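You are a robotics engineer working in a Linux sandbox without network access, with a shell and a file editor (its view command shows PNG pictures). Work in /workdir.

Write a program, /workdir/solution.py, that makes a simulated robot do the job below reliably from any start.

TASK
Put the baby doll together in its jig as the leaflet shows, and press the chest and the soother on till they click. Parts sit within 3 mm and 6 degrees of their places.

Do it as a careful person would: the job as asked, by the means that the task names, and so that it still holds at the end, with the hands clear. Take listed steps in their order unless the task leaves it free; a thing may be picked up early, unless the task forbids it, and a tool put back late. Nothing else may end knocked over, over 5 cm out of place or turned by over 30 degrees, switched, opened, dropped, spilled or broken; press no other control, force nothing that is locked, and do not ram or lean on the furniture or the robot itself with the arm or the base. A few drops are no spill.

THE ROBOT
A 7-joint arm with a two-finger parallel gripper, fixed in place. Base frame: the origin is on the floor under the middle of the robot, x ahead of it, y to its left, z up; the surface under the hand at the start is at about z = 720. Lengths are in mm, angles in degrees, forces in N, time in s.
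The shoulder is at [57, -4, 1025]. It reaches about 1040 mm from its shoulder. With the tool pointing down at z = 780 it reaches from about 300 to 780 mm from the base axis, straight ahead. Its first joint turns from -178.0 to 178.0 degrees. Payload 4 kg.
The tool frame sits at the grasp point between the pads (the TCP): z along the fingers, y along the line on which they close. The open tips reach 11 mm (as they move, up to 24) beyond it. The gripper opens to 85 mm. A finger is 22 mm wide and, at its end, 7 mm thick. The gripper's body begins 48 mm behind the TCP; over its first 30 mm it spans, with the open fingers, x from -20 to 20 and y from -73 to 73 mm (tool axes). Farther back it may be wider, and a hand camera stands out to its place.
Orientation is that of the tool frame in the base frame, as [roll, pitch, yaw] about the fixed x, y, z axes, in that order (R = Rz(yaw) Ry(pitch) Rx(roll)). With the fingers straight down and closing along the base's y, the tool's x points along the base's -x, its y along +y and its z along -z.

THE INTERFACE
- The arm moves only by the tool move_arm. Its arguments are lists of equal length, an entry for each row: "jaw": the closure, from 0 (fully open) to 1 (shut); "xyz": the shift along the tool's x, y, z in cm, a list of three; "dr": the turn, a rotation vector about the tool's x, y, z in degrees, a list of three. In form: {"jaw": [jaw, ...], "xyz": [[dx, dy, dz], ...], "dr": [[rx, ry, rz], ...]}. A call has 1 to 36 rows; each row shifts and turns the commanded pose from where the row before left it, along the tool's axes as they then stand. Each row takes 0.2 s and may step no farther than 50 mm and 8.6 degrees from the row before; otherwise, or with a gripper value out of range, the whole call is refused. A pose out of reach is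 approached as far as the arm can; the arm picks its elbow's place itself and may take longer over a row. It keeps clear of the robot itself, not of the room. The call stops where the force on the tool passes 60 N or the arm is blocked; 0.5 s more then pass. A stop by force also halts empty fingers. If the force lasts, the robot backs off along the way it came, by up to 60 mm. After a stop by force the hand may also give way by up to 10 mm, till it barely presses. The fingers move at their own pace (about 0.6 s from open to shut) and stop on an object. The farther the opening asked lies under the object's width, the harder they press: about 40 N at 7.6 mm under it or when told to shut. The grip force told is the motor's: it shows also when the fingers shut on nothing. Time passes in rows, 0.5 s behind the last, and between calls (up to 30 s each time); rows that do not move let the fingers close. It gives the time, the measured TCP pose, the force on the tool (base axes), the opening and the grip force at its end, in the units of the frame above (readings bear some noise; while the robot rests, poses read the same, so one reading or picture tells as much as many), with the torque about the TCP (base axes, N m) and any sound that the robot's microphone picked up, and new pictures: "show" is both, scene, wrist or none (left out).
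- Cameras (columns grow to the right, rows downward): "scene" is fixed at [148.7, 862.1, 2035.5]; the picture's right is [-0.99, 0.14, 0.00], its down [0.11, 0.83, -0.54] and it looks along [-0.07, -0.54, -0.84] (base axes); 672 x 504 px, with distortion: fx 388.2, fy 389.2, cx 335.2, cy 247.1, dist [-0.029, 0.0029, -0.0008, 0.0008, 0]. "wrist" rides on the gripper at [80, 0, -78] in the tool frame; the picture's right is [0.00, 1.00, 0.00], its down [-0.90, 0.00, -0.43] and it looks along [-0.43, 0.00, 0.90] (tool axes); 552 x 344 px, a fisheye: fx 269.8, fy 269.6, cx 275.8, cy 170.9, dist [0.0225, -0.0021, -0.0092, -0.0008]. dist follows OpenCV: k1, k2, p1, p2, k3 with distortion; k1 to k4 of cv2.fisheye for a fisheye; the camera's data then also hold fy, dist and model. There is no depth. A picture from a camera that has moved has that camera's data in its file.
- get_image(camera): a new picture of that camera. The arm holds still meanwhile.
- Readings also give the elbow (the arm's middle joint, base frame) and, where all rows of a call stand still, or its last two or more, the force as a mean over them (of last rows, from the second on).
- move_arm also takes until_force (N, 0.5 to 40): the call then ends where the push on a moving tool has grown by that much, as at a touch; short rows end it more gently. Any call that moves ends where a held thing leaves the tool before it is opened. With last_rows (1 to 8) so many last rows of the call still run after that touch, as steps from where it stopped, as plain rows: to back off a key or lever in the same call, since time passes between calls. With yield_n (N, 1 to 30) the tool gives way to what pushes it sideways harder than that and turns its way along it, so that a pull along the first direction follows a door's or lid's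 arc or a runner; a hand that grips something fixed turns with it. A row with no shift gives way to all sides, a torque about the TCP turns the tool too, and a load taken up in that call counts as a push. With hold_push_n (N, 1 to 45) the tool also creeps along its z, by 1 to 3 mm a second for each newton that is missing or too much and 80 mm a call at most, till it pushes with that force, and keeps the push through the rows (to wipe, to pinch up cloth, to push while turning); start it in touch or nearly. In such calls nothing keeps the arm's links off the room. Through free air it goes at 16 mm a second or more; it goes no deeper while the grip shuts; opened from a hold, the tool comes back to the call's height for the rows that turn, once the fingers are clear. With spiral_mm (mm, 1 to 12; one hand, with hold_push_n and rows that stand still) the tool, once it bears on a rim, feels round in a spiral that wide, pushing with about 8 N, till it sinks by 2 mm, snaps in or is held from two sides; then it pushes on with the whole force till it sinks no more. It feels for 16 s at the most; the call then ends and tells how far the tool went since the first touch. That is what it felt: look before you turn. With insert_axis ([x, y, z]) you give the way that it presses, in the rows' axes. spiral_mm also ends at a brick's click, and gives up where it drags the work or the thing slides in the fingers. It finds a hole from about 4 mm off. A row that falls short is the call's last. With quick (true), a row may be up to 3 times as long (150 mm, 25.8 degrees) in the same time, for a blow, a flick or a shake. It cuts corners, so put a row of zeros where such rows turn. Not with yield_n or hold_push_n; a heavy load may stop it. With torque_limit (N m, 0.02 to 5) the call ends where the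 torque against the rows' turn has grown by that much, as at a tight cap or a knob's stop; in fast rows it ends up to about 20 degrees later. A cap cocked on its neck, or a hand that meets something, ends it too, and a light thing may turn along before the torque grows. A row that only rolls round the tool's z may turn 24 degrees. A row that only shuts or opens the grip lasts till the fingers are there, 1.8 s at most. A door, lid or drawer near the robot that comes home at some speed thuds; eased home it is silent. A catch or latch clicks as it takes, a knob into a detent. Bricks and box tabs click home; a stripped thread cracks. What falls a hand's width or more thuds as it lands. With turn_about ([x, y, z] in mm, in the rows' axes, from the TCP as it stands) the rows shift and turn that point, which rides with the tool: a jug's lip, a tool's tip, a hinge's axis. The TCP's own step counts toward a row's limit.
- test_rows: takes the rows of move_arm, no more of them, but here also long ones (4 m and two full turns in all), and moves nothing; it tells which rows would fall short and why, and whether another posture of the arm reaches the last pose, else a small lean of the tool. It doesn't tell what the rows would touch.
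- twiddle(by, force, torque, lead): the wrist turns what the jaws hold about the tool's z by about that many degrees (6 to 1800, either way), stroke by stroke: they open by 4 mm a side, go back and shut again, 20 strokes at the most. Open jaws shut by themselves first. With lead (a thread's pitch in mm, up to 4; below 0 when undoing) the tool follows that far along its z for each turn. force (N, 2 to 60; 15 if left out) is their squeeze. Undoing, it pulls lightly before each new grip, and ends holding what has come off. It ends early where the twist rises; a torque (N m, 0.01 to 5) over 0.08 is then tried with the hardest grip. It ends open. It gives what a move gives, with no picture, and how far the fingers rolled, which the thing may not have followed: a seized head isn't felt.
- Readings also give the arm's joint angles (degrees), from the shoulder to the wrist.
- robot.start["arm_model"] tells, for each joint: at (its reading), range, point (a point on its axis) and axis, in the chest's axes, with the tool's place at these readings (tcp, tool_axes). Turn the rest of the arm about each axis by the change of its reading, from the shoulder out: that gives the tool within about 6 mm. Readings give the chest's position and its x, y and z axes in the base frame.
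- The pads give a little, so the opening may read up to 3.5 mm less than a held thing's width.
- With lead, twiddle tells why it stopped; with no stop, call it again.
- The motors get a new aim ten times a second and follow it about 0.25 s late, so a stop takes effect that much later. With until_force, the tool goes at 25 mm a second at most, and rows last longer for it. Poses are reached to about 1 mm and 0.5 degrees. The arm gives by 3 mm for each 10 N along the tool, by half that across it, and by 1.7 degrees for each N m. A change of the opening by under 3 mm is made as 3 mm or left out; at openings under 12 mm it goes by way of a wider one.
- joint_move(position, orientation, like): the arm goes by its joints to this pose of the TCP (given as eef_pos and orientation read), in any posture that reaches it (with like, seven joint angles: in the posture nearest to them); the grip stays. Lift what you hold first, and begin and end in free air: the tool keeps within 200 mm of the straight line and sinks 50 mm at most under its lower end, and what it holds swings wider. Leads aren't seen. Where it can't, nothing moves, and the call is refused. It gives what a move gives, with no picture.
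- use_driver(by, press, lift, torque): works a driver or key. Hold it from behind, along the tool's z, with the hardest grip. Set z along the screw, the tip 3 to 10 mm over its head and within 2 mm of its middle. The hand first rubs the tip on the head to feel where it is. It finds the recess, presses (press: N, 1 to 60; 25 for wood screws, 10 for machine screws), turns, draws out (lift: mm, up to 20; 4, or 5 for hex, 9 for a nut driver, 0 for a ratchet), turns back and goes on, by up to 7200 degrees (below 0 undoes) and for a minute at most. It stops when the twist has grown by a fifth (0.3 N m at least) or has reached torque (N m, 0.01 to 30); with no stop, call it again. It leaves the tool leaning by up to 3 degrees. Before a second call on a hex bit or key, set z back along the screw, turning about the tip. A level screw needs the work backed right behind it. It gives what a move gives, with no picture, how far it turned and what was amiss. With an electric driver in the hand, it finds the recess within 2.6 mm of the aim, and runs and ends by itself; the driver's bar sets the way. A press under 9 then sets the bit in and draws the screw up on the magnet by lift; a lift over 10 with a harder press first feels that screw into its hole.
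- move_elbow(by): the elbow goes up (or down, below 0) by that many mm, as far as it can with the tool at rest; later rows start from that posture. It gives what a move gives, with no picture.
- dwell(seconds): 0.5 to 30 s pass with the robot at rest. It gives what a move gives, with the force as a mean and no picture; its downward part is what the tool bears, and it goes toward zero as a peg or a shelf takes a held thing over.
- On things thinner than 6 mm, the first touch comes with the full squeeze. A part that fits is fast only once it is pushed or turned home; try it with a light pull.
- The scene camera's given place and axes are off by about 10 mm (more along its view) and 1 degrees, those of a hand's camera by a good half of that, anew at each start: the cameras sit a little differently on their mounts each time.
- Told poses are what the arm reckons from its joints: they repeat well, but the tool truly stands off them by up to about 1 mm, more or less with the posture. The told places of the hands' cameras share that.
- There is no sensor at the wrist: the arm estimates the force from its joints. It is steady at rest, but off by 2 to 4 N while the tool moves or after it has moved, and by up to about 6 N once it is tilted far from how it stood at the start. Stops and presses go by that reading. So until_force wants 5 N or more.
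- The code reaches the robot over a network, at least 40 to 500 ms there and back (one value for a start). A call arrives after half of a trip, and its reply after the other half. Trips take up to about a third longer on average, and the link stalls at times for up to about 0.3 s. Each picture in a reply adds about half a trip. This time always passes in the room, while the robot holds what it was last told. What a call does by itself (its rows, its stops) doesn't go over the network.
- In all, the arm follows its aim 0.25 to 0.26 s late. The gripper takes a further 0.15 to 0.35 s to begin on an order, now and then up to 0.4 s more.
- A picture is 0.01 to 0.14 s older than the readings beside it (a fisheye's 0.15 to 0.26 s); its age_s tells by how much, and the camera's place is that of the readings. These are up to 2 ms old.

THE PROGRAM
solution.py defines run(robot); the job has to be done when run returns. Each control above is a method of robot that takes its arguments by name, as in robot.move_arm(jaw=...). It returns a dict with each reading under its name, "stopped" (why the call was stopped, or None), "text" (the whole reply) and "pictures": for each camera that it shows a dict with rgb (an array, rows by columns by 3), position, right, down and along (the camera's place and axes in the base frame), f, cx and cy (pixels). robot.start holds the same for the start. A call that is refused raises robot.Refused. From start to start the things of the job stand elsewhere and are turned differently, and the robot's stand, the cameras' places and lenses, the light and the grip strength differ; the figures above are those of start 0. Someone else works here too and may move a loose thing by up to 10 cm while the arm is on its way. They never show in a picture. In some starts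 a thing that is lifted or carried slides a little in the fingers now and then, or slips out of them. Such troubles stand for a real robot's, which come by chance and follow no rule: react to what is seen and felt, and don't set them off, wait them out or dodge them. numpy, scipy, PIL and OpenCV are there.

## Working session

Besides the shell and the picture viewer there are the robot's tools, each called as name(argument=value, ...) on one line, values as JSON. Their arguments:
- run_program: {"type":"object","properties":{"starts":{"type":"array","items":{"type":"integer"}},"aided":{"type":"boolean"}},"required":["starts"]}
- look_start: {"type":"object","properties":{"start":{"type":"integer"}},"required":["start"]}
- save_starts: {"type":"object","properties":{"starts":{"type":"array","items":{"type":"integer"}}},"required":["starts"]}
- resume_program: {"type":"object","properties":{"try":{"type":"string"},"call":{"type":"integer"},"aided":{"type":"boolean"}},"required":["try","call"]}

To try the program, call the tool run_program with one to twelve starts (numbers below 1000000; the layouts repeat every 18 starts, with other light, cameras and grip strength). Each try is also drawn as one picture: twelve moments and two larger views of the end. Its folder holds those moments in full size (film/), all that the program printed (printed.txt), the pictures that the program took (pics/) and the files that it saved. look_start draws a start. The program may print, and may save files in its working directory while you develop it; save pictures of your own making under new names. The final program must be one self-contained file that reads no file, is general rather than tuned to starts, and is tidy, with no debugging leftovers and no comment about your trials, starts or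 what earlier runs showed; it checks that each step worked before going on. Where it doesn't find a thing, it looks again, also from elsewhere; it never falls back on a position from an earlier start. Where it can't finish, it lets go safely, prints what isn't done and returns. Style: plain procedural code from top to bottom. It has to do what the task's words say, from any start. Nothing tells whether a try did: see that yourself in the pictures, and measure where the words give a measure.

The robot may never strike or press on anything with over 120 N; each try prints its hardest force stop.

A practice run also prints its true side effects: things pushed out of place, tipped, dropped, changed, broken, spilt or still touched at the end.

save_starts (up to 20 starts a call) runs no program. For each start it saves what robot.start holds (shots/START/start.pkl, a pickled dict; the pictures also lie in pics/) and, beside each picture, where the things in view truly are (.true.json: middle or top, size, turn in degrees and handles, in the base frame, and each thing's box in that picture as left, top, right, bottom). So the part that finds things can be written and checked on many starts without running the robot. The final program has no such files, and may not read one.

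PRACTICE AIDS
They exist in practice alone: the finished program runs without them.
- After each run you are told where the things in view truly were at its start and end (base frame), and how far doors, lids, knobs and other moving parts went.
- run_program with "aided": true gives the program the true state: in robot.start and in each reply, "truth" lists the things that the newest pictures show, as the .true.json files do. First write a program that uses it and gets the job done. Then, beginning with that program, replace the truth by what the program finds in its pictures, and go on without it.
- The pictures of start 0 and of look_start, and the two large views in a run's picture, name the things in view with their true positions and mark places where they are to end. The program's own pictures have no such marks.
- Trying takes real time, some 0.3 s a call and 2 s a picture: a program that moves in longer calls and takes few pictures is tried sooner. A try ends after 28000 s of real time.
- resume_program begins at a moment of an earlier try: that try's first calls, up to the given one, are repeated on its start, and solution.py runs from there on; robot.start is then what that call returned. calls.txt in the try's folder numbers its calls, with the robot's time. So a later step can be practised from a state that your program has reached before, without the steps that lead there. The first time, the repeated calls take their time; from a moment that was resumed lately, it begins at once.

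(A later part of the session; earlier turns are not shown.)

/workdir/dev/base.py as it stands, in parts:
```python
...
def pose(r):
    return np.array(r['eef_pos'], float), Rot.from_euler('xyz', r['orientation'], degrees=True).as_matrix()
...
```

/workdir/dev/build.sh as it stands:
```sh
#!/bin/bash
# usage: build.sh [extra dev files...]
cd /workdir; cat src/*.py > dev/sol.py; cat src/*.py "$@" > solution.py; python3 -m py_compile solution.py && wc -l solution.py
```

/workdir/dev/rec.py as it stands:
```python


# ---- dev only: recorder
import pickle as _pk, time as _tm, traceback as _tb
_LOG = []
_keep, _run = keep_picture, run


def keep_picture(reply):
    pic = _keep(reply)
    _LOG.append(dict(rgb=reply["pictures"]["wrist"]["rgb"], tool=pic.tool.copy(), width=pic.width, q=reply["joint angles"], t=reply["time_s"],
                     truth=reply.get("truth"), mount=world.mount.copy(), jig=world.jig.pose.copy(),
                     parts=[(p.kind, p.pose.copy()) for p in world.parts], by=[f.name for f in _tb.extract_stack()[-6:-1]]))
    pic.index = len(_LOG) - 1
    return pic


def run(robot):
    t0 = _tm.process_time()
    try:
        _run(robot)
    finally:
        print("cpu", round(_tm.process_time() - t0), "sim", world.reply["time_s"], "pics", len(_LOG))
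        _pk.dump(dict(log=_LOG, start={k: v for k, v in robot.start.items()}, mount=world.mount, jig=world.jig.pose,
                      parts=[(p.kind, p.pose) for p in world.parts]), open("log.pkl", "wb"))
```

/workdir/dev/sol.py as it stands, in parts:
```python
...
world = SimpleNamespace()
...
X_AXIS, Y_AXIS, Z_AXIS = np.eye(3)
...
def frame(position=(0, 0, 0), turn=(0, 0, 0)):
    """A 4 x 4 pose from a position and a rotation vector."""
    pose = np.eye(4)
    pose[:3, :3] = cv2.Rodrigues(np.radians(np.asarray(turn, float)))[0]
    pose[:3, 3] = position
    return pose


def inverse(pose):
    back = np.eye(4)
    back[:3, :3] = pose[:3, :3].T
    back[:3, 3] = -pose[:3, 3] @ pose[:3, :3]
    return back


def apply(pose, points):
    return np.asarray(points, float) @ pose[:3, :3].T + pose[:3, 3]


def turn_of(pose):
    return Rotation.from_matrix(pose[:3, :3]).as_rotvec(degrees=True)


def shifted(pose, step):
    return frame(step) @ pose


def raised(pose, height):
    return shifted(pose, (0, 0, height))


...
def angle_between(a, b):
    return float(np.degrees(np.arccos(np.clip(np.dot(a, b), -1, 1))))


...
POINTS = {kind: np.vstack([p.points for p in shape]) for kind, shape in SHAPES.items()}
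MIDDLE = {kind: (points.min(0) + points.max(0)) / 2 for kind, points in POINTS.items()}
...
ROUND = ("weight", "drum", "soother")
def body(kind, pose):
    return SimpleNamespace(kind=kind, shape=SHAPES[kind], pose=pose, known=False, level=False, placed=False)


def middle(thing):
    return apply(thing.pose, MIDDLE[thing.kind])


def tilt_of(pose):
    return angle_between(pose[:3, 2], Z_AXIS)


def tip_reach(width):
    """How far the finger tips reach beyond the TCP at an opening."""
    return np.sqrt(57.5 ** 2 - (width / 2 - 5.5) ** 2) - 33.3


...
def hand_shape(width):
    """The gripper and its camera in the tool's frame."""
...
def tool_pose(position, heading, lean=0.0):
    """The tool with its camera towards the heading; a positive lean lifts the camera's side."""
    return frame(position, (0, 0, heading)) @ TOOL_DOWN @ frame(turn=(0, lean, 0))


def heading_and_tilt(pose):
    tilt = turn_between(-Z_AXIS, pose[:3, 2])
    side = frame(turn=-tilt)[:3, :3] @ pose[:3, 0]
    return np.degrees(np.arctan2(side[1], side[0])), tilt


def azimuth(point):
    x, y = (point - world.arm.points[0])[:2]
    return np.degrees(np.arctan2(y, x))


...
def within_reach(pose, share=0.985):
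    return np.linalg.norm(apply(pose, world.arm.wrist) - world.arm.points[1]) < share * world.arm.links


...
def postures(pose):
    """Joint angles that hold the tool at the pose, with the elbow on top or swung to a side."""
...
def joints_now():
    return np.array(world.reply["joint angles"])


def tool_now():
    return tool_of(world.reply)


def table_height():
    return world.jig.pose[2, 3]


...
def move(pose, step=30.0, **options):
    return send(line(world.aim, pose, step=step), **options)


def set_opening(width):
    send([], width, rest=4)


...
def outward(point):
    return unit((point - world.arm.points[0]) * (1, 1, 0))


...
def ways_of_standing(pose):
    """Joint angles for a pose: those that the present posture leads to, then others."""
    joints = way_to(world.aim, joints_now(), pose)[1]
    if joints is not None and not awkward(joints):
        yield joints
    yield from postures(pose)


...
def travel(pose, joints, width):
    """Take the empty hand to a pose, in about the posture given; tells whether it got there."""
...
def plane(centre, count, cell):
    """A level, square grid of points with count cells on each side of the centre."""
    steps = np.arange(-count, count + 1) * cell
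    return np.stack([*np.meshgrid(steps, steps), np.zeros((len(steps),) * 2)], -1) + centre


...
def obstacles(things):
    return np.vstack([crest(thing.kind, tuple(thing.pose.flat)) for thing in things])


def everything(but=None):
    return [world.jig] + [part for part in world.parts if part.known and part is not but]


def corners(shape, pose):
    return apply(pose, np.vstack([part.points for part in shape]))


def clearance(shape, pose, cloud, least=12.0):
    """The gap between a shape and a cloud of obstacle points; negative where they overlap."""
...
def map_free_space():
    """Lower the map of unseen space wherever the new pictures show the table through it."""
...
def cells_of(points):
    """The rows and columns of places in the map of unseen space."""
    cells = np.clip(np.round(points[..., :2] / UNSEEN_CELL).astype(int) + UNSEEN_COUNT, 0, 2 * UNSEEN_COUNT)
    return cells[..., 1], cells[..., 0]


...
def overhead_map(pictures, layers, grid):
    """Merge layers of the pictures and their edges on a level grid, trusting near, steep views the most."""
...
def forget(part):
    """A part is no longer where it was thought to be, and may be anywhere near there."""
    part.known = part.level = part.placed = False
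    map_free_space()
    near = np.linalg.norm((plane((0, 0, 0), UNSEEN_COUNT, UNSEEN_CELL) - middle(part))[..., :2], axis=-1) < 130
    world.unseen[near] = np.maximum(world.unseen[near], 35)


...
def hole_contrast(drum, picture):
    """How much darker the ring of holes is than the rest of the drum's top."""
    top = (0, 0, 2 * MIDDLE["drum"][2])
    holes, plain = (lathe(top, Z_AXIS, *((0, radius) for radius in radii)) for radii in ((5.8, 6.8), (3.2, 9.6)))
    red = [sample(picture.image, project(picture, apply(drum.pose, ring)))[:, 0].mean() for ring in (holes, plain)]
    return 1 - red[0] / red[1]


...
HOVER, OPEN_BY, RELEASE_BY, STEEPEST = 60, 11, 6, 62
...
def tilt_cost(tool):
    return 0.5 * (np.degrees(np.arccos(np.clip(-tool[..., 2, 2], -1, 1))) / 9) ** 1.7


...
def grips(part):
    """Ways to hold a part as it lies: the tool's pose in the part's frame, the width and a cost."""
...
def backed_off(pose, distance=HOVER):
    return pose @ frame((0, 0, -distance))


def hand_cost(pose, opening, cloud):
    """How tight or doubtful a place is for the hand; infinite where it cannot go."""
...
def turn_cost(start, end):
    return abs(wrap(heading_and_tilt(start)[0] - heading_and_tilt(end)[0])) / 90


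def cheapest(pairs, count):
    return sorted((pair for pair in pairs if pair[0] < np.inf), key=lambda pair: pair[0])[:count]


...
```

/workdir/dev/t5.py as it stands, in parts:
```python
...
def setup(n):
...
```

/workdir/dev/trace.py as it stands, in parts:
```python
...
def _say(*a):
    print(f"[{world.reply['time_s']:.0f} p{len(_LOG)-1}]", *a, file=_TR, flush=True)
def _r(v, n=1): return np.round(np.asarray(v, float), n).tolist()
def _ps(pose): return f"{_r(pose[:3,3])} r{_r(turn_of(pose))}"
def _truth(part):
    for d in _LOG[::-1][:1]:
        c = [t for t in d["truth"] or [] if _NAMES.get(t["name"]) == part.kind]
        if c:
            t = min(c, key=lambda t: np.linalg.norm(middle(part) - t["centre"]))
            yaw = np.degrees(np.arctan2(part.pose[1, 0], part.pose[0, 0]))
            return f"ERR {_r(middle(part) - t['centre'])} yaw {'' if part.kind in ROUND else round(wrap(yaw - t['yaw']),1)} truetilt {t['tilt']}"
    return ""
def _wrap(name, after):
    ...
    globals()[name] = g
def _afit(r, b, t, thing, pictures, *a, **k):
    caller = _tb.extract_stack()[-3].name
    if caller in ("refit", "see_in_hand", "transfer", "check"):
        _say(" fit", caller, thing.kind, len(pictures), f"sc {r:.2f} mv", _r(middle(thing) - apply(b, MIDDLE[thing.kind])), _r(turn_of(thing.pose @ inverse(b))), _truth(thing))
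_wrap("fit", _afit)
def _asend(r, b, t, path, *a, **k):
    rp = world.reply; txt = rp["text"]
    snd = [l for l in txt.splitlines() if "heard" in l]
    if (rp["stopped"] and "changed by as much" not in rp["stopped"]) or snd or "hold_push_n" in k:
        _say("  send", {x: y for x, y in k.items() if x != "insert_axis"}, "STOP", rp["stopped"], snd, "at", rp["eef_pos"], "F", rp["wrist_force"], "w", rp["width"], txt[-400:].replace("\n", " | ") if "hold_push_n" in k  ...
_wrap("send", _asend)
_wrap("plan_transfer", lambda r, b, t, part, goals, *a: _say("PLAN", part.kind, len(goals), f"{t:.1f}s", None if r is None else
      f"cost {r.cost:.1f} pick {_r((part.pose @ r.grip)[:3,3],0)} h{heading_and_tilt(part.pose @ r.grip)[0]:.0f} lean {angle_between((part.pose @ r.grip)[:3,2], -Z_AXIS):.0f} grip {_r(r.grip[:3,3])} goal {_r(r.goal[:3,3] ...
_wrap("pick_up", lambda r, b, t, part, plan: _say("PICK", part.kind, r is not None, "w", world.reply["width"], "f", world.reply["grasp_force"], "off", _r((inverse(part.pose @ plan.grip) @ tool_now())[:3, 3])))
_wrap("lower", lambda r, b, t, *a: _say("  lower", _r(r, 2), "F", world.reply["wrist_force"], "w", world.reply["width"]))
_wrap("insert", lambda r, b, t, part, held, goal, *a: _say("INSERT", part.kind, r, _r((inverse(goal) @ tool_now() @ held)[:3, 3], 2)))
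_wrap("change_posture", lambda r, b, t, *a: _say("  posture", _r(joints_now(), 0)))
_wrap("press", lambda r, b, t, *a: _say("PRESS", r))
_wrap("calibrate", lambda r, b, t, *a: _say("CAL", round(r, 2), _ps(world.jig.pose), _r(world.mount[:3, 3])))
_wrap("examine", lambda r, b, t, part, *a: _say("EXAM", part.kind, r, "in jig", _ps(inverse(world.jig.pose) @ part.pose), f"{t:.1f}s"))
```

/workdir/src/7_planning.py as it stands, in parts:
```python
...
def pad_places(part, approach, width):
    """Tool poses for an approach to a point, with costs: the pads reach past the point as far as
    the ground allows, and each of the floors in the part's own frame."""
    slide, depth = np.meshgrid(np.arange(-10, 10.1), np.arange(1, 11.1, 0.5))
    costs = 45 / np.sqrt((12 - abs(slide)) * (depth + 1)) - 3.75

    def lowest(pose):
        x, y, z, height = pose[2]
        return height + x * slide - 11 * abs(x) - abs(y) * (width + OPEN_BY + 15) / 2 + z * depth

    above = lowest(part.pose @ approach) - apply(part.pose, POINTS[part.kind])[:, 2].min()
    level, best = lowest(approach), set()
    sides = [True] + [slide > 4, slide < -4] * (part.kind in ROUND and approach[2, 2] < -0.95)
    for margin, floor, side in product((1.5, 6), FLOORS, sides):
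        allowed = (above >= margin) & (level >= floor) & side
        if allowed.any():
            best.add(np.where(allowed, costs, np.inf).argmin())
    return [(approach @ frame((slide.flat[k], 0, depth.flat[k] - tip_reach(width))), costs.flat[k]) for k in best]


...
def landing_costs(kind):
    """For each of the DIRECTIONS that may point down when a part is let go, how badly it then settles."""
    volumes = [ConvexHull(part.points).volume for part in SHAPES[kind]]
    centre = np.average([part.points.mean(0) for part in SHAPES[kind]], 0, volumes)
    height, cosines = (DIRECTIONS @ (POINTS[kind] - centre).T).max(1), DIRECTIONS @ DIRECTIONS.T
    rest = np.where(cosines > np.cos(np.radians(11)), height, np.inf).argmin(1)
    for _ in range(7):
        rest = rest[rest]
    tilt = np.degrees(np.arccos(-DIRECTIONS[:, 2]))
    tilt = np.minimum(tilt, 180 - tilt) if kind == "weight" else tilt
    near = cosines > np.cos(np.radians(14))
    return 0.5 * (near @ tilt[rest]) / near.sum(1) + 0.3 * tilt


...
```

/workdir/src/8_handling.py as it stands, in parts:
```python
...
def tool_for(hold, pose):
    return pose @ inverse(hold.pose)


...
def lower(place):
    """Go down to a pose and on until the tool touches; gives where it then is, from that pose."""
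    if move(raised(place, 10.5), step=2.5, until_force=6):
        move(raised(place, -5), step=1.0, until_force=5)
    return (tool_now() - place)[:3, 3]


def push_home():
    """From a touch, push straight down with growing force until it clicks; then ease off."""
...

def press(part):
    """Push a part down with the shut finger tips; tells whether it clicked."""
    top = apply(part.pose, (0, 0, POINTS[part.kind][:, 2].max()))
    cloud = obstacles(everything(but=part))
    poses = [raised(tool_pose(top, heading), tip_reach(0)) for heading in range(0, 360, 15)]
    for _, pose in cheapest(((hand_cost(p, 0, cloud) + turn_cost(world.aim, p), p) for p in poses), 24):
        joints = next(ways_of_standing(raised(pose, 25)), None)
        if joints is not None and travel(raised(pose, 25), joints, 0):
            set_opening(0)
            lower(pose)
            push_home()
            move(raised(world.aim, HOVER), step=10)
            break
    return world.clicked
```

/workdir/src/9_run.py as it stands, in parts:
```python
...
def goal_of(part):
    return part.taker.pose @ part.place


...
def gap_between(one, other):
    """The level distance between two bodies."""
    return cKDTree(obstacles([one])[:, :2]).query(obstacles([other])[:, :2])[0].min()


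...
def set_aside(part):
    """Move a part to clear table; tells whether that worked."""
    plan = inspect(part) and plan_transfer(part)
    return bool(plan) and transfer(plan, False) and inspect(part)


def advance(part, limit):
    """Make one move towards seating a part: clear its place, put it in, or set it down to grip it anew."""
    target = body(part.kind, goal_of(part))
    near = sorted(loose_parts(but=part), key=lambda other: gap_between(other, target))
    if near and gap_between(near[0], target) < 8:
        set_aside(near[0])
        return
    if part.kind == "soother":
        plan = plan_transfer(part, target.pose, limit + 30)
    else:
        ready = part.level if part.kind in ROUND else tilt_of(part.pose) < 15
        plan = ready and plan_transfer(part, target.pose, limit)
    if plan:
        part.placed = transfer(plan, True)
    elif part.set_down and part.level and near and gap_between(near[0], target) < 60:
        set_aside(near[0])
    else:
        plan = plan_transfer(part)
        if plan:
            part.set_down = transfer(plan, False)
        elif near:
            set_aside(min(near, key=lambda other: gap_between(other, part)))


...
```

```bash
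cd /workdir && python3 - <<'E'
s=open('/workdir/src/7_planning.py').read()
s=s.replace("sides = [True] + [slide > 4, slide < -4] * (part.kind in ROUND and approach[2, 2] < -0.95)","sides = (True, slide > 4, slide < -4) if part.kind in ROUND and approach[2, 2] < -0.95 else (True,)")
open('/workdir/src/7_planning.py','w').write(s)
E
dev/build.sh; cd dev; export OMP_NUM_THREADS=1; (python3 t5.py 0 > /tmp/a.txt 2>&1 &  python3 t5.py 1 > /tmp/b.txt 2>&1; wait); cat /tmp/a.txt /tmp/b.txt
```

```text
1814 solution.py
Still running in the background as job /tmp/bash_jobs.1000/dab3f0cc00bf (pid 5104).
```

```bash
cat /tmp/a.txt /tmp/b.txt
```

```text
19 S:ss29/7 bb5/0 ww10/0 ww12/0 dd15/12 rl8/0 ll9/0 ra15/12 la19/0 hh5/0 cc16/12 ss6/0 42
21 bb7/0 ww9/0 ww16/12 dd18/12 rl6/0 ll9/0 ra18/0 la19/12 hh5/0 cc6/0 ss9/0 29
23 bb7/0 ww12/0 ww12/0 dd15/12 rl8/0 ll9/0 ra13/0 S:la36/24 la15/0 hh4/0 cc6/0 ss6/0 40
25 bb5/0 ww8/0 ww13/0 dd18/24 rl6/0 ll11/0 ra13/0 la19/12 hh5/0 S:cc40/24 cc7/0 ss6/0 37
27 bb11/0 ww11/12 ww12/0 dd16/12 rl7/0 ll10/0 ra19/12 la18/12 hh5/0 cc7/0 ss7/0 30
29 bb6/0 ww15/24 ww12/0 S:dd49/5(t24) dd15/12 rl7/0 ll10/0 ra14/12 la26/36 hh5/0 cc8/0 ss13/24 46
31 S:bb50/24 bb6/0 ww8/0 ww12/0 S:dd10/0 dd15/12 rl10/0 ll10/0 ra14/0 S:la22/12 la21/12 hh5/0 cc7/0 ss15/24 86
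33 S:ww9/0 bb8/12 ww8/0 ww12/0 dd15/12 rl17/0 ll10/0 ra23/0 la18/0 hh6/0 cc7/0 ss6/0 71
20 bb7/0 ww17/0 ww18/12 dd15/12 rl8/0 ll10/0 ra13/0 la15/0 S:hh38/48 hh5/0 cc20/36 ss7/0 31
22 bb7/0 ww12/0 S:ww12/0 ww12/0 dd17/0 rl7/0 ll9/0 ra13/0 la17/0 hh9/12 cc6/0 ss6/0 58
24 S:ww10/0 bb13/24 ww8/0 ww14/12 dd15/12 rl7/0 ll9/0 S:ra34/12 ra14/0 la16/0 hh5/0 cc9/12 ss7/0 66
26 bb7/0 ww8/0 ww12/0 S:dd11/1 dd15/12 rl6/0 ll10/0 ra14/12 la20/0 hh13/12 cc7/0 ss7/0 70
28 bb12/0 ww8/0 ww12/0 dd15/12 rl8/0 ll9/0 ra14/0 la18/12 hh6/0 S:cc29/24 cc7/0 ss7/0 44
30 bb6/0 ww8/0 ww12/0 S:dd11/5 dd15/12 rl7/0 ll9/0 ra17/12 la19/0 hh6/0 S:cc66/36 cc7/0 ss9/12 57
32 bb7/0 ww8/0 S:ww49/18(t12) ww12/0 dd18/12 rl8/0 ll9/0 ra13/0 la18/12 hh6/0 FAIL chest FAIL soother 90
```

```bash
cd /workdir/dev; cat /tmp/a.txt | tail -1; cat /tmp/b.txt | tail -2; sed -i 's|near.sum(1) + 0.3 \* tilt|near.sum(1) + 0.6 * tilt|' ../src/7_planning.py; ./build.sh; cat > t6.py <<'E'
from t5 import *
n=RUNS[int(sys.argv[1])-19]; L=setup(n); map_free_space()
for p in world.parts: print(p.kind,middle(p).round(),round(np.linalg.norm(middle(p)[:2]-world.arm.points[0][:2])),round(tilt_of(p.pose)),p.level)
grid=plane(middle(world.jig)*(1,1,0)+(0,0,table_height()+10),450,1.0)
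im=np.clip(np.dstack(overhead_map(world.pictures[1:],[p.image for p in world.pictures[1:]],grid)[:3]),0,255).astype(np.uint8)[:,:,::-1].copy()
u=np.uint8(world.unseen[cells_of(grid)]*0.85)
cv2.imwrite('/workdir/v.png',np.hstack([im,np.dstack([u]*3)]))
E
python3 t6.py 32
```

```text
35 S:ww9/1 bb6/0 ww8/0 S:ww8/0 ww11/0 dd15/0 rl7/0 ll9/0 S:ra66/48 ra16/12 la24/24 hh9/12 cc6/0 ss7/0 80
32 bb7/0 ww8/0 S:ww49/18(t12) ww12/0 dd18/12 rl8/0 ll9/0 ra13/0 la18/12 hh6/0 FAIL chest FAIL soother 90
34 bb7/0 ww8/0 S:ww11/0 ww12/0 dd15/12 rl7/0 ll9/0 ra14/0 la16/0 hh4/0 cc28/24 ss6/0 59
1814 solution.py
back [561. 429. 732.] 659 0 True
weight [530.  64. 732.] 474 0 True
weight [ 852. -139.  726.] 804 90 False
drum [756. -75. 732.] 700 0 True
right leg [580. -75. 734.] 525 0 True
left leg [699. -31. 734.] 639 0 True
right arm [510. 151. 728.] 475 0 True
left arm [562. 304. 728.] 586 0 True
head [659. 385. 749.] 712 0 True
chest [869. 434. 728.] 918 0 True
soother [758. 183. 732.] 721 0 True
```

View /workdir/v.png

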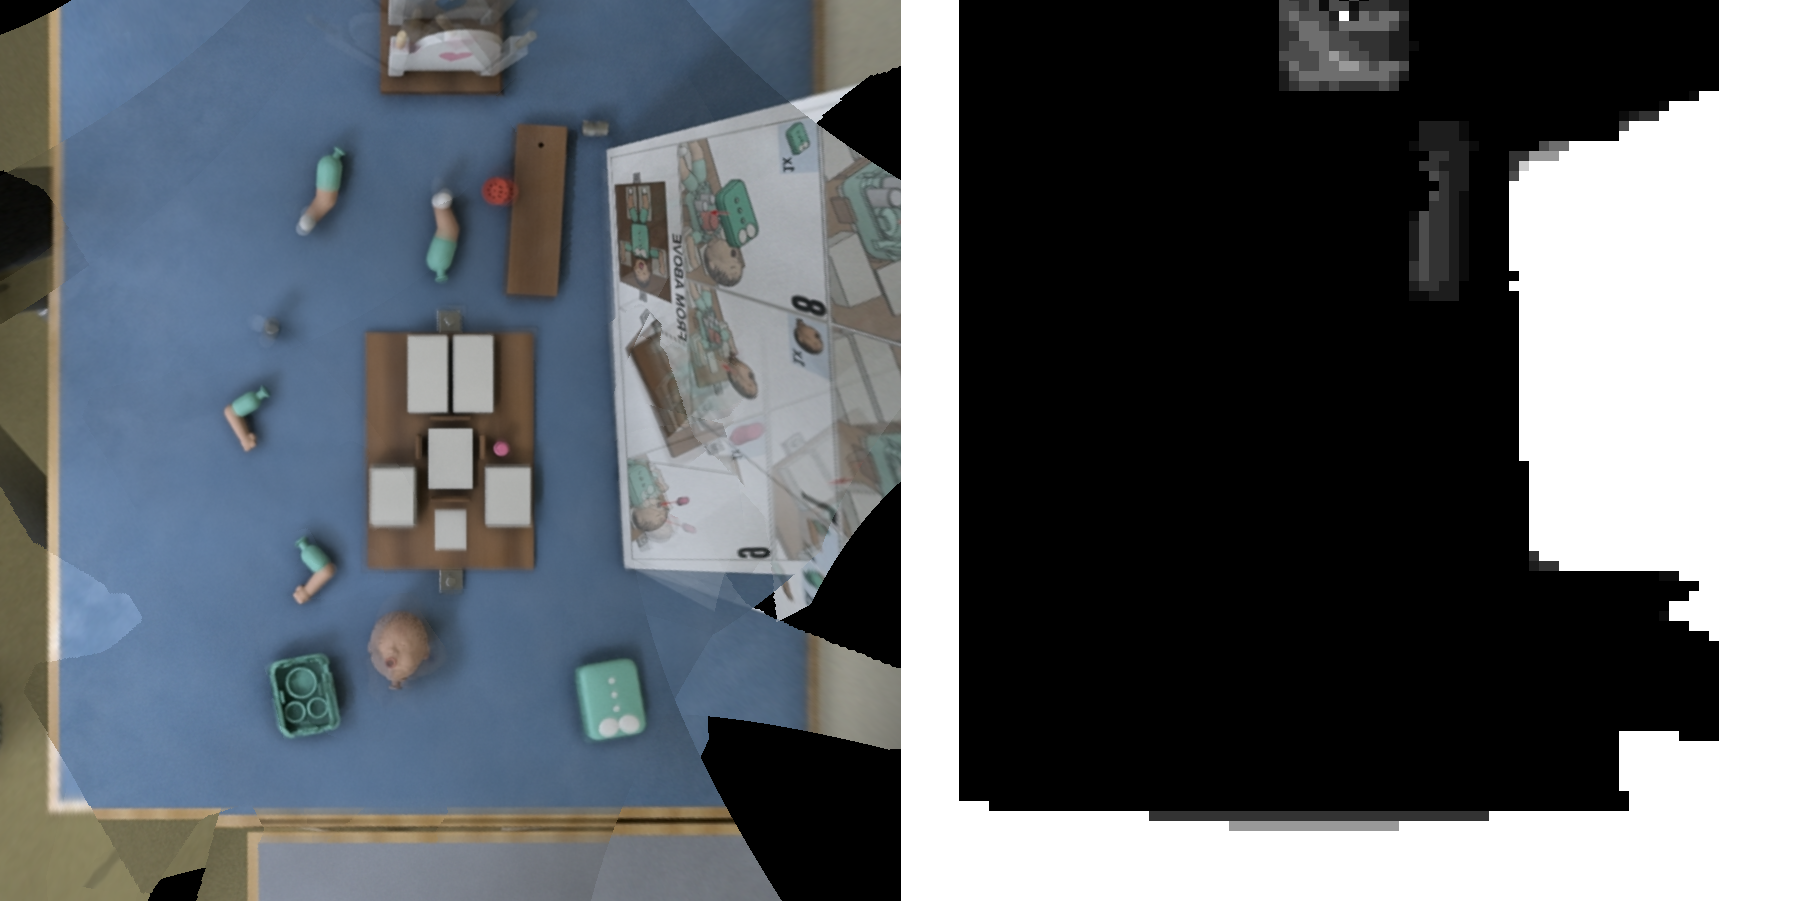

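```bash
cd /workdir/dev; cat > t7.py <<'E'
from t5 import *
n=RUNS[int(sys.argv[1])-19]; L=setup(n); map_free_space()
p=[p for p in world.parts if p.kind==sys.argv[2]][0]; cloud=obstacles(everything())
print(world.arm.links,world.arm.wrist)
out=[]
for g,w,c in grips(p):
    t=p.pose@g; r=np.linalg.norm(apply(t, world.arm.wrist) - world.arm.points[1])/world.arm.links
    hand=hand_shape(min(round(w+11),85))
    out.append((round(r,3),w,round(c,1),round(angle_between(t[:3,2],-Z_AXIS)),round(heading_and_tilt(t)[0]),round(corners(hand,t)[:,2].min()-table_height(),1),round(clearance(hand,t,cloud),1),round(hand_cost(t,w+11,cloud),1), len(list(postures(backed_off(t)))) if r<0.99 else 0))
for o in sorted(out)[:24]: print(*o)
E
python3 t7.py 32 chest
```

```text
735.3054928374384 [ 1.85100000e-01 -2.14300064e-01 -3.09500240e+02]
0.999 75.4 39.2 60 171 -22.4 4.8 inf 0
1.0 75.4 39.2 60 -9 9.9 4.8 inf 0
1.001 75.4 31.9 60 171 -24.5 4.8 inf 0
1.002 75.4 31.9 60 -9 7.8 4.8 inf 0
1.003 75.4 30.3 60 -9 6.8 4.8 inf 0
1.003 75.4 30.3 60 171 -25.5 4.8 inf 0
1.004 75.4 27.5 60 -9 4.3 4.8 inf 0
1.004 75.4 27.5 60 171 -28.0 4.8 inf 0
1.005 75.4 26.9 60 171 -29.0 4.8 inf 0
1.006 75.4 26.9 60 -9 3.3 4.8 inf 0
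1.025 75.4 26.9 48 -9 7.4 4.8 inf 0
1.025 75.4 26.9 48 171 2.5 4.8 inf 0
1.025 75.4 28.9 48 -9 8.5 4.8 inf 0
1.025 75.4 28.9 48 171 3.5 4.8 inf 0
1.025 75.4 37.0 48 171 5.7 4.8 inf 0
1.026 75.4 23.3 48 171 -1.0 4.8 inf 0
1.026 75.4 24.1 48 171 0.0 4.8 inf 0
1.026 75.4 37.0 48 -9 10.7 4.8 inf 0
1.027 75.4 23.3 48 -9 3.9 4.8 inf 0
1.027 75.4 24.1 48 -9 5.0 4.8 inf 0
1.065 75.4 19.9 36 171 4.6 4.8 inf 0
1.066 75.4 19.9 36 -9 4.6 4.8 inf 0
1.066 75.4 20.6 36 -9 5.6 4.8 inf 0
1.066 75.4 20.6 36 171 5.6 4.8 inf 0
```

```bash
cd /workdir/dev; cat > t8.py <<'E'
from t5 import *
for n in RUNS:
    L=setup(n); out=[]
    for k,p in enumerate(world.parts):
        poses={}
        for q in world.parts: poses[id(q)]=poses.get(id(q.taker),world.jig.pose)@q.place
        g=[(round(gap_between(p,body(q.kind,poses[id(q)]))),q.kind) for q in world.parts[:k]]
        if g and min(g)[0]<45: out.append((p.kind,*min(g),apply(inverse(world.jig.pose),middle(p)).round().tolist()))
    print(n[-2:],*out)
E
python3 t8.py
```

```text
19 ('left leg', 43, 'right leg', [201.0, -51.0, 15.0]) ('head', 20, 'right arm', [-97.0, -99.0, 29.0]) ('soother', 0, 'back', [-33.0, 28.0, 13.0])
20 ('soother', 16, 'right leg', [91.0, -58.0, 13.0])
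21 ('chest', 34, 'right arm', [23.0, -135.0, 8.0]) ('soother', 39, 'left leg', [131.0, 73.0, 8.0])
22
23 ('head', 44, 'right arm', [42.0, -113.0, 29.0])
24 ('weight', 0, 'back', [-24.0, 18.0, 25.0]) ('left arm', 37, 'right arm', [-51.0, -125.0, 9.0])
25 ('weight', 32, 'back', [65.0, -51.0, 18.0])
26 ('weight', 15, 'back', [-59.0, -7.0, 19.0]) ('soother', 36, 'right arm', [29.0, -75.0, 13.0])
27 ('left arm', 28, 'right arm', [28.0, -107.0, 9.0]) ('soother', 26, 'right leg', [87.0, -69.0, 13.0])
28 ('weight', 31, 'back', [23.0, 66.0, 18.0]) ('soother', 38, 'right leg', [48.0, -74.0, 13.0])
29 ('chest', 43, 'head', [-185.0, -2.0, 8.0])
30 ('drum', 11, 'back', [-60.0, -21.0, 19.0]) ('head', 32, 'right arm', [41.0, -102.0, 29.0])
31 ('drum', 40, 'back', [44.0, -78.0, 17.0]) ('head', 17, 'right arm', [-54.0, -124.0, 29.0])
32 ('soother', 16, 'back', [10.0, 50.0, 13.0])
33 ('weight', 0, 'back', [20.0, -18.0, 24.0])
34 ('weight', 23, 'back', [-67.0, -20.0, 18.0])
35 ('weight', 0, 'back', [-36.0, 27.0, 25.0])
36 ('head', 43, 'right arm', [-4.0, -147.0, 29.0]) ('soother', 32, 'left arm', [-5.0, 105.0, 8.0])
```

```bash
cd /workdir && python3 - <<'E'
s=open('src/8_handling.py').read()
a=s.index('def press(part)')
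s=s[:a]+'''def touch_top(part, poses):
    """Bring the shut finger tips down on a part in the best of these poses; tells whether they got there."""
    cloud = obstacles(everything(but=part))
    costs = [hand_cost(pose, 0, cloud) + tilt_cost(pose) + turn_cost(world.aim, pose) for pose in poses]
    for _, pose in cheapest(zip(costs, poses), 24):
        joints = next(ways_of_standing(raised(pose, 25)), None)
        if joints is not None and travel(raised(pose, 25), joints, 0):
            set_opening(0)
            lower(pose)
            return True
    return False


def press(part):
    """Push a part down with the shut finger tips until it clicks."""
    top = apply(part.pose, (0, 0, POINTS[part.kind][:, 2].max()))
    if touch_top(part, [raised(tool_pose(top, heading), tip_reach(0)) for heading in range(0, 360, 15)]):
        push_home()
        move(raised(world.aim, HOVER), step=10)


def draw_nearer(part):
    """Slide a part that is too far off to be gripped towards the robot, under the finger tips."""
    surface = obstacles([part])
    top = surface[(surface[:, 2] - np.linalg.norm((surface - middle(part))[:, :2], axis=1)).argmax()]
    poses = [tool_pose(top, azimuth(top), lean) @ frame((11, 0, -tip_reach(0))) for lean in (24, 36, 48, 60)]
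    if touch_top(part, poses):
        move(raised(world.aim, -2.5))
        move(shifted(world.aim, -80 * outward(top)), step=5)
        move(raised(world.aim, HOVER), step=10)
        part.pose = shifted(part.pose, -80 * outward(top))
        forget(part)
'''
open('src/8_handling.py','w').write(s)
s=open('src/9_run.py').read()
s=s.replace("gap_between(near[0], target) < 8:","gap_between(near[0], target) < 20:")
s=s.replace('''        elif near:
            set_aside(min(''','''        elif not within_reach(tool_pose(middle(part), 0)):
            draw_nearer(part)
        elif near:
            set_aside(min(''')
open('src/9_run.py','w').write(s)
s=open('dev/trace.py').read()
s=s[:s.index('def _afit')]+'''def _afit(r, b, t, thing, pictures, *a, **k):
    caller = _tb.extract_stack()[-3].name
    if caller in ("refit", "see_in_hand", "seat", "set_level", "still_there"):
        _say("  fit", caller, thing.kind, len(pictures), f"sc {r:.2f} mv", _r(middle(thing) - apply(b, MIDDLE[thing.kind])), _r(turn_of(thing.pose @ inverse(b))), _truth(thing))
_wrap("fit", _afit)
def _asend(r, b, t, path, *a, **k):
    rp = world.reply; txt = rp["text"]
    snd = [l for l in txt.splitlines() if "heard" in l]
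    if (rp["stopped"] and ("changed by as much" not in rp["stopped"] or _tb.extract_stack()[-4].name != "lower")) or snd:
        _say("  send", _tb.extract_stack()[-4].name, "STOP", (rp["stopped"] or "")[:60], snd, "at", _r(rp["eef_pos"],0), "F", rp["wrist_force"], "w", rp["width"])
_wrap("send", _asend)
def _aplan(r, b, t, part, goal=None, *a):
    if r is None: return _say("PLAN", part.kind, "aside" if goal is None else "doll", f"{t:.1f}s None")
    pick, place = tool_for(r.hold, part.pose), tool_for(r.hold, r.goal)
    _say("PLAN", part.kind, "aside" if goal is None else "doll", f"{t:.1f}s cost {r.cost:.0f} pick {_r(pick[:3,3],0)} h{heading_and_tilt(pick)[0]:.0f} t{180-tilt_of(pick):.0f} grip {_r(inverse(r.hold.pose)[:3,3])} place {_r(place[:3,3],0)} h{heading_and_tilt(place)[0]:.0f} t{180-tilt_of(place):.0f} parttilt {tilt_of(r.goal):.0f}")
_wrap("plan_transfer", _aplan)
_wrap("pick_up", lambda r, b, t, plan: _say("PICK", plan.hold.part.kind, r, "w", world.reply["width"], "f", world.reply["grasp_force"]))
_wrap("carry", lambda r, b, t, *a: r or _say("CARRY failed"))
_wrap("lower", lambda r, b, t, *a: _say("  lower", _r(r, 2), "F", world.reply["wrist_force"], "w", world.reply["width"]))
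_wrap("insert", lambda r, b, t, hold, goal, ray: _say("INSERT", hold.part.kind, r, _r((tool_now() @ hold.pose - goal)[:3, 3], 2), "ray", _r(ray, 2)))
_wrap("change_posture", lambda r, b, t, *a: _say("  posture", _r(joints_now(), 0)))
_wrap("push_home", lambda r, b, t, *a: _say("PUSH", r, world.reply["eef_pos"], world.reply["wrist_force"]))
_wrap("forget", lambda r, b, t, part: _say("FORGET", part.kind, _tb.extract_stack()[-3].name))
_wrap("set_down", lambda r, b, t, hold: _say("SETDOWN", hold.part.kind))
_wrap("draw_nearer", lambda r, b, t, part: _say("DRAG", part.kind))
_wrap("travel", lambda r, b, t, *a: r or _say("TRAVEL failed"))
_wrap("look", lambda r, b, t, *a, **k: r or _say("LOOK failed"))
_wrap("shown_in", lambda r, b, t, part, *a: r or _say("  not shown", part.kind))
_wrap("tell_ends", lambda r, b, t, part, *a: part.kind == "drum" and _say("  ends", round(tilt_of(part.pose)), _r([hole_contrast(part, v) for v in a[0]], 2)))
_wrap("search", lambda r, b, t, parts, pics, c, reach, a: _say("SEARCH", reach, a, r, f"{t:.0f}s", *[f"{p.kind} {p.known} t{tilt_of(p.pose):.0f} {_truth(p)}" for p in parts if len(parts) < 3 or not p.known]))
_wrap("calibrate", lambda r, b, t, *a: _say("CAL", round(r, 2), _ps(world.jig.pose), _r(world.mount[:3, 3])))
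_wrap("examine", lambda r, b, t, part, *a: _say("EXAM", part.kind, r, "level" * int(part.level), *(("OFF", _r(apply(inverse(goal_of(part)) @ part.pose, MIDDLE[part.kind]) - MIDDLE[part.kind]), _r(turn_of(inverse(goal_of(part)) @ part.pose))) if part.placed else ("at", _r(middle(part), 0), "tilt", round(tilt_of(part.pose))))))
_wrap("put_in", lambda r, b, t, part: _say("DONE" if r else "FAILED", part.kind))
'''
open('dev/trace.py','w').write(s)
E
dev/build.sh dev/rec.py dev/trace.py
```

```text
1919 solution.py
```

run_program(starts=[0,14], aided=true)

```text
start 0: the program ran to its end; ended at 850 s after 355 calls; force stops 0; side effects: none; picture: runs/014_start0/film.png
truly, at the start (base frame, mm): doll back middle [642.0, 245.0, 732.0], turned -168.0 degrees; right doll leg middle [518.0, -218.0, 736.0], turned -106.0 degrees; right doll arm middle [487.0, 140.0, 729.0], turned 92.0 degrees; left doll leg middle [620.0, -237.0, 736.0], turned -77.0 degrees; left doll arm middle [752.0, 213.0, 729.0], turned 17.0 degrees; doll head middle [510.0, 47.0, 750.0], turned -9.0 degrees; steel weight middle [702.0, -102.0, 733.0], turned -128.0 degrees; steel weight middle [548.0, -29.0, 733.0], turned 104.0 degrees; voice drum middle [629.0, -115.0, 733.0], turned -13.0 degrees; doll chest middle [749.0, 323.0, 728.0], turned 7.0 degrees; soother middle [764.0, 47.0, 728.0], turned -167.0 degrees
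truly, at the end (base frame, mm): doll back middle [658.0, 43.0, 745.0], turned -91.0 degrees; right doll leg middle [637.0, -32.0, 752.0], turned -91.0 degrees; right doll arm middle [611.0, 79.0, 748.0], turned -89.0 degrees; left doll leg middle [677.0, -32.0, 752.0], turned -91.0 degrees; left doll arm middle [707.0, 79.0, 748.0], turned -91.0 degrees; doll head middle [660.0, 111.0, 756.0], turned -91.0 degrees; doll chest middle [658.0, 43.0, 760.0], turned -91.0 degrees; soother middle [660.0, 99.0, 785.0], turned 147.0 degrees; leaflet middle [919.0, 68.0, 853.0], turned -91.0 degrees; parts holder middle [738.0, -195.0, 726.0], turned -90.0 degrees; headboard middle [648.0, -345.0, 773.0], turned -90.0 degrees; footboard middle [648.0, -395.0, 773.0], turned -90.0 degrees
The doll is together; the chest and the soother have clicked.
cpu 74 sim 849.9 pics 92

start 14: the program ran to its end; ended at 364 s after 137 calls; force stops 0; side effects: none; picture: runs/014_start14/film.png
truly, at the start (base frame, mm): doll back middle [561.0, 430.0, 732.0], turned 79.0 degrees; right doll leg middle [580.0, -75.0, 736.0], turned 121.0 degrees; right doll arm middle [511.0, 152.0, 729.0], turned -125.0 degrees; left doll leg middle [699.0, -31.0, 736.0], turned -98.0 degrees; left doll arm middle [562.0, 304.0, 729.0], turned -38.0 degrees; doll head middle [659.0, 385.0, 750.0], turned 96.0 degrees; steel weight middle [852.0, -138.0, 728.0], turned 90.0 degrees; steel weight middle [530.0, 64.0, 733.0], turned -148.0 degrees; voice drum middle [757.0, -75.0, 733.0], turned -126.0 degrees; doll chest middle [869.0, 434.0, 728.0], turned -100.0 degrees; soother middle [758.0, 183.0, 734.0], turned 18.0 degrees; headboard middle [698.0, -195.0, 773.0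], turned -90.0 degrees; footboard middle [698.0, -245.0, 773.0], turned -90.0 degrees; spindle middle [668.0, -295.0, 767.0], turned -90.0 degrees; spindle middle [668.0, -341.0, 767.0], turned -90.0 degrees; peg holder middle [698.0, -266.0, 728.0], turned -90.0 degrees
truly, at the end (base frame, mm): doll back middle [561.0, 430.0, 732.0], turned 79.0 degrees; right doll leg middle [580.0, -75.0, 736.0], turned 121.0 degrees; right doll arm middle [511.0, 152.0, 729.0], turned -125.0 degrees; left doll leg middle [699.0, -31.0, 736.0], turned -98.0 degrees; left doll arm middle [562.0, 304.0, 729.0], turned -38.0 degrees; doll head middle [659.0, 385.0, 750.0], turned 96.0 degrees; steel weight middle [530.0, 64.0, 733.0], turned -148.0 degrees; voice drum middle [757.0, -75.0, 733.0], turned -126.0 degrees; doll chest middle [869.0, 434.0, 728.0], turned -100.0 degrees; soother middle [758.0, 183.0, 734.0], turned 18.0 degrees; leaflet middle [972.0, 88.0, 853.0], turned -93.0 degrees; parts holder middle [794.0, -56.0, 726.0], turned -87.0 degrees; headboard middle [698.0, -195.0, 773.0], turned -90.0 degrees; footboard middle [698.0, -245.0, 773.0], turned -90.0 degrees; peg holder middle [698.0, -266.0, 728.0], turned -90.0 degrees; spindle middle [668.0, -295.0, 767.0], turned -90.0 degrees
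Not done: not in place: back, weight, weight, drum, right leg, left leg, right arm, left arm, head, chest, soother.
cpu 88 sim 363.8 pics 69
```

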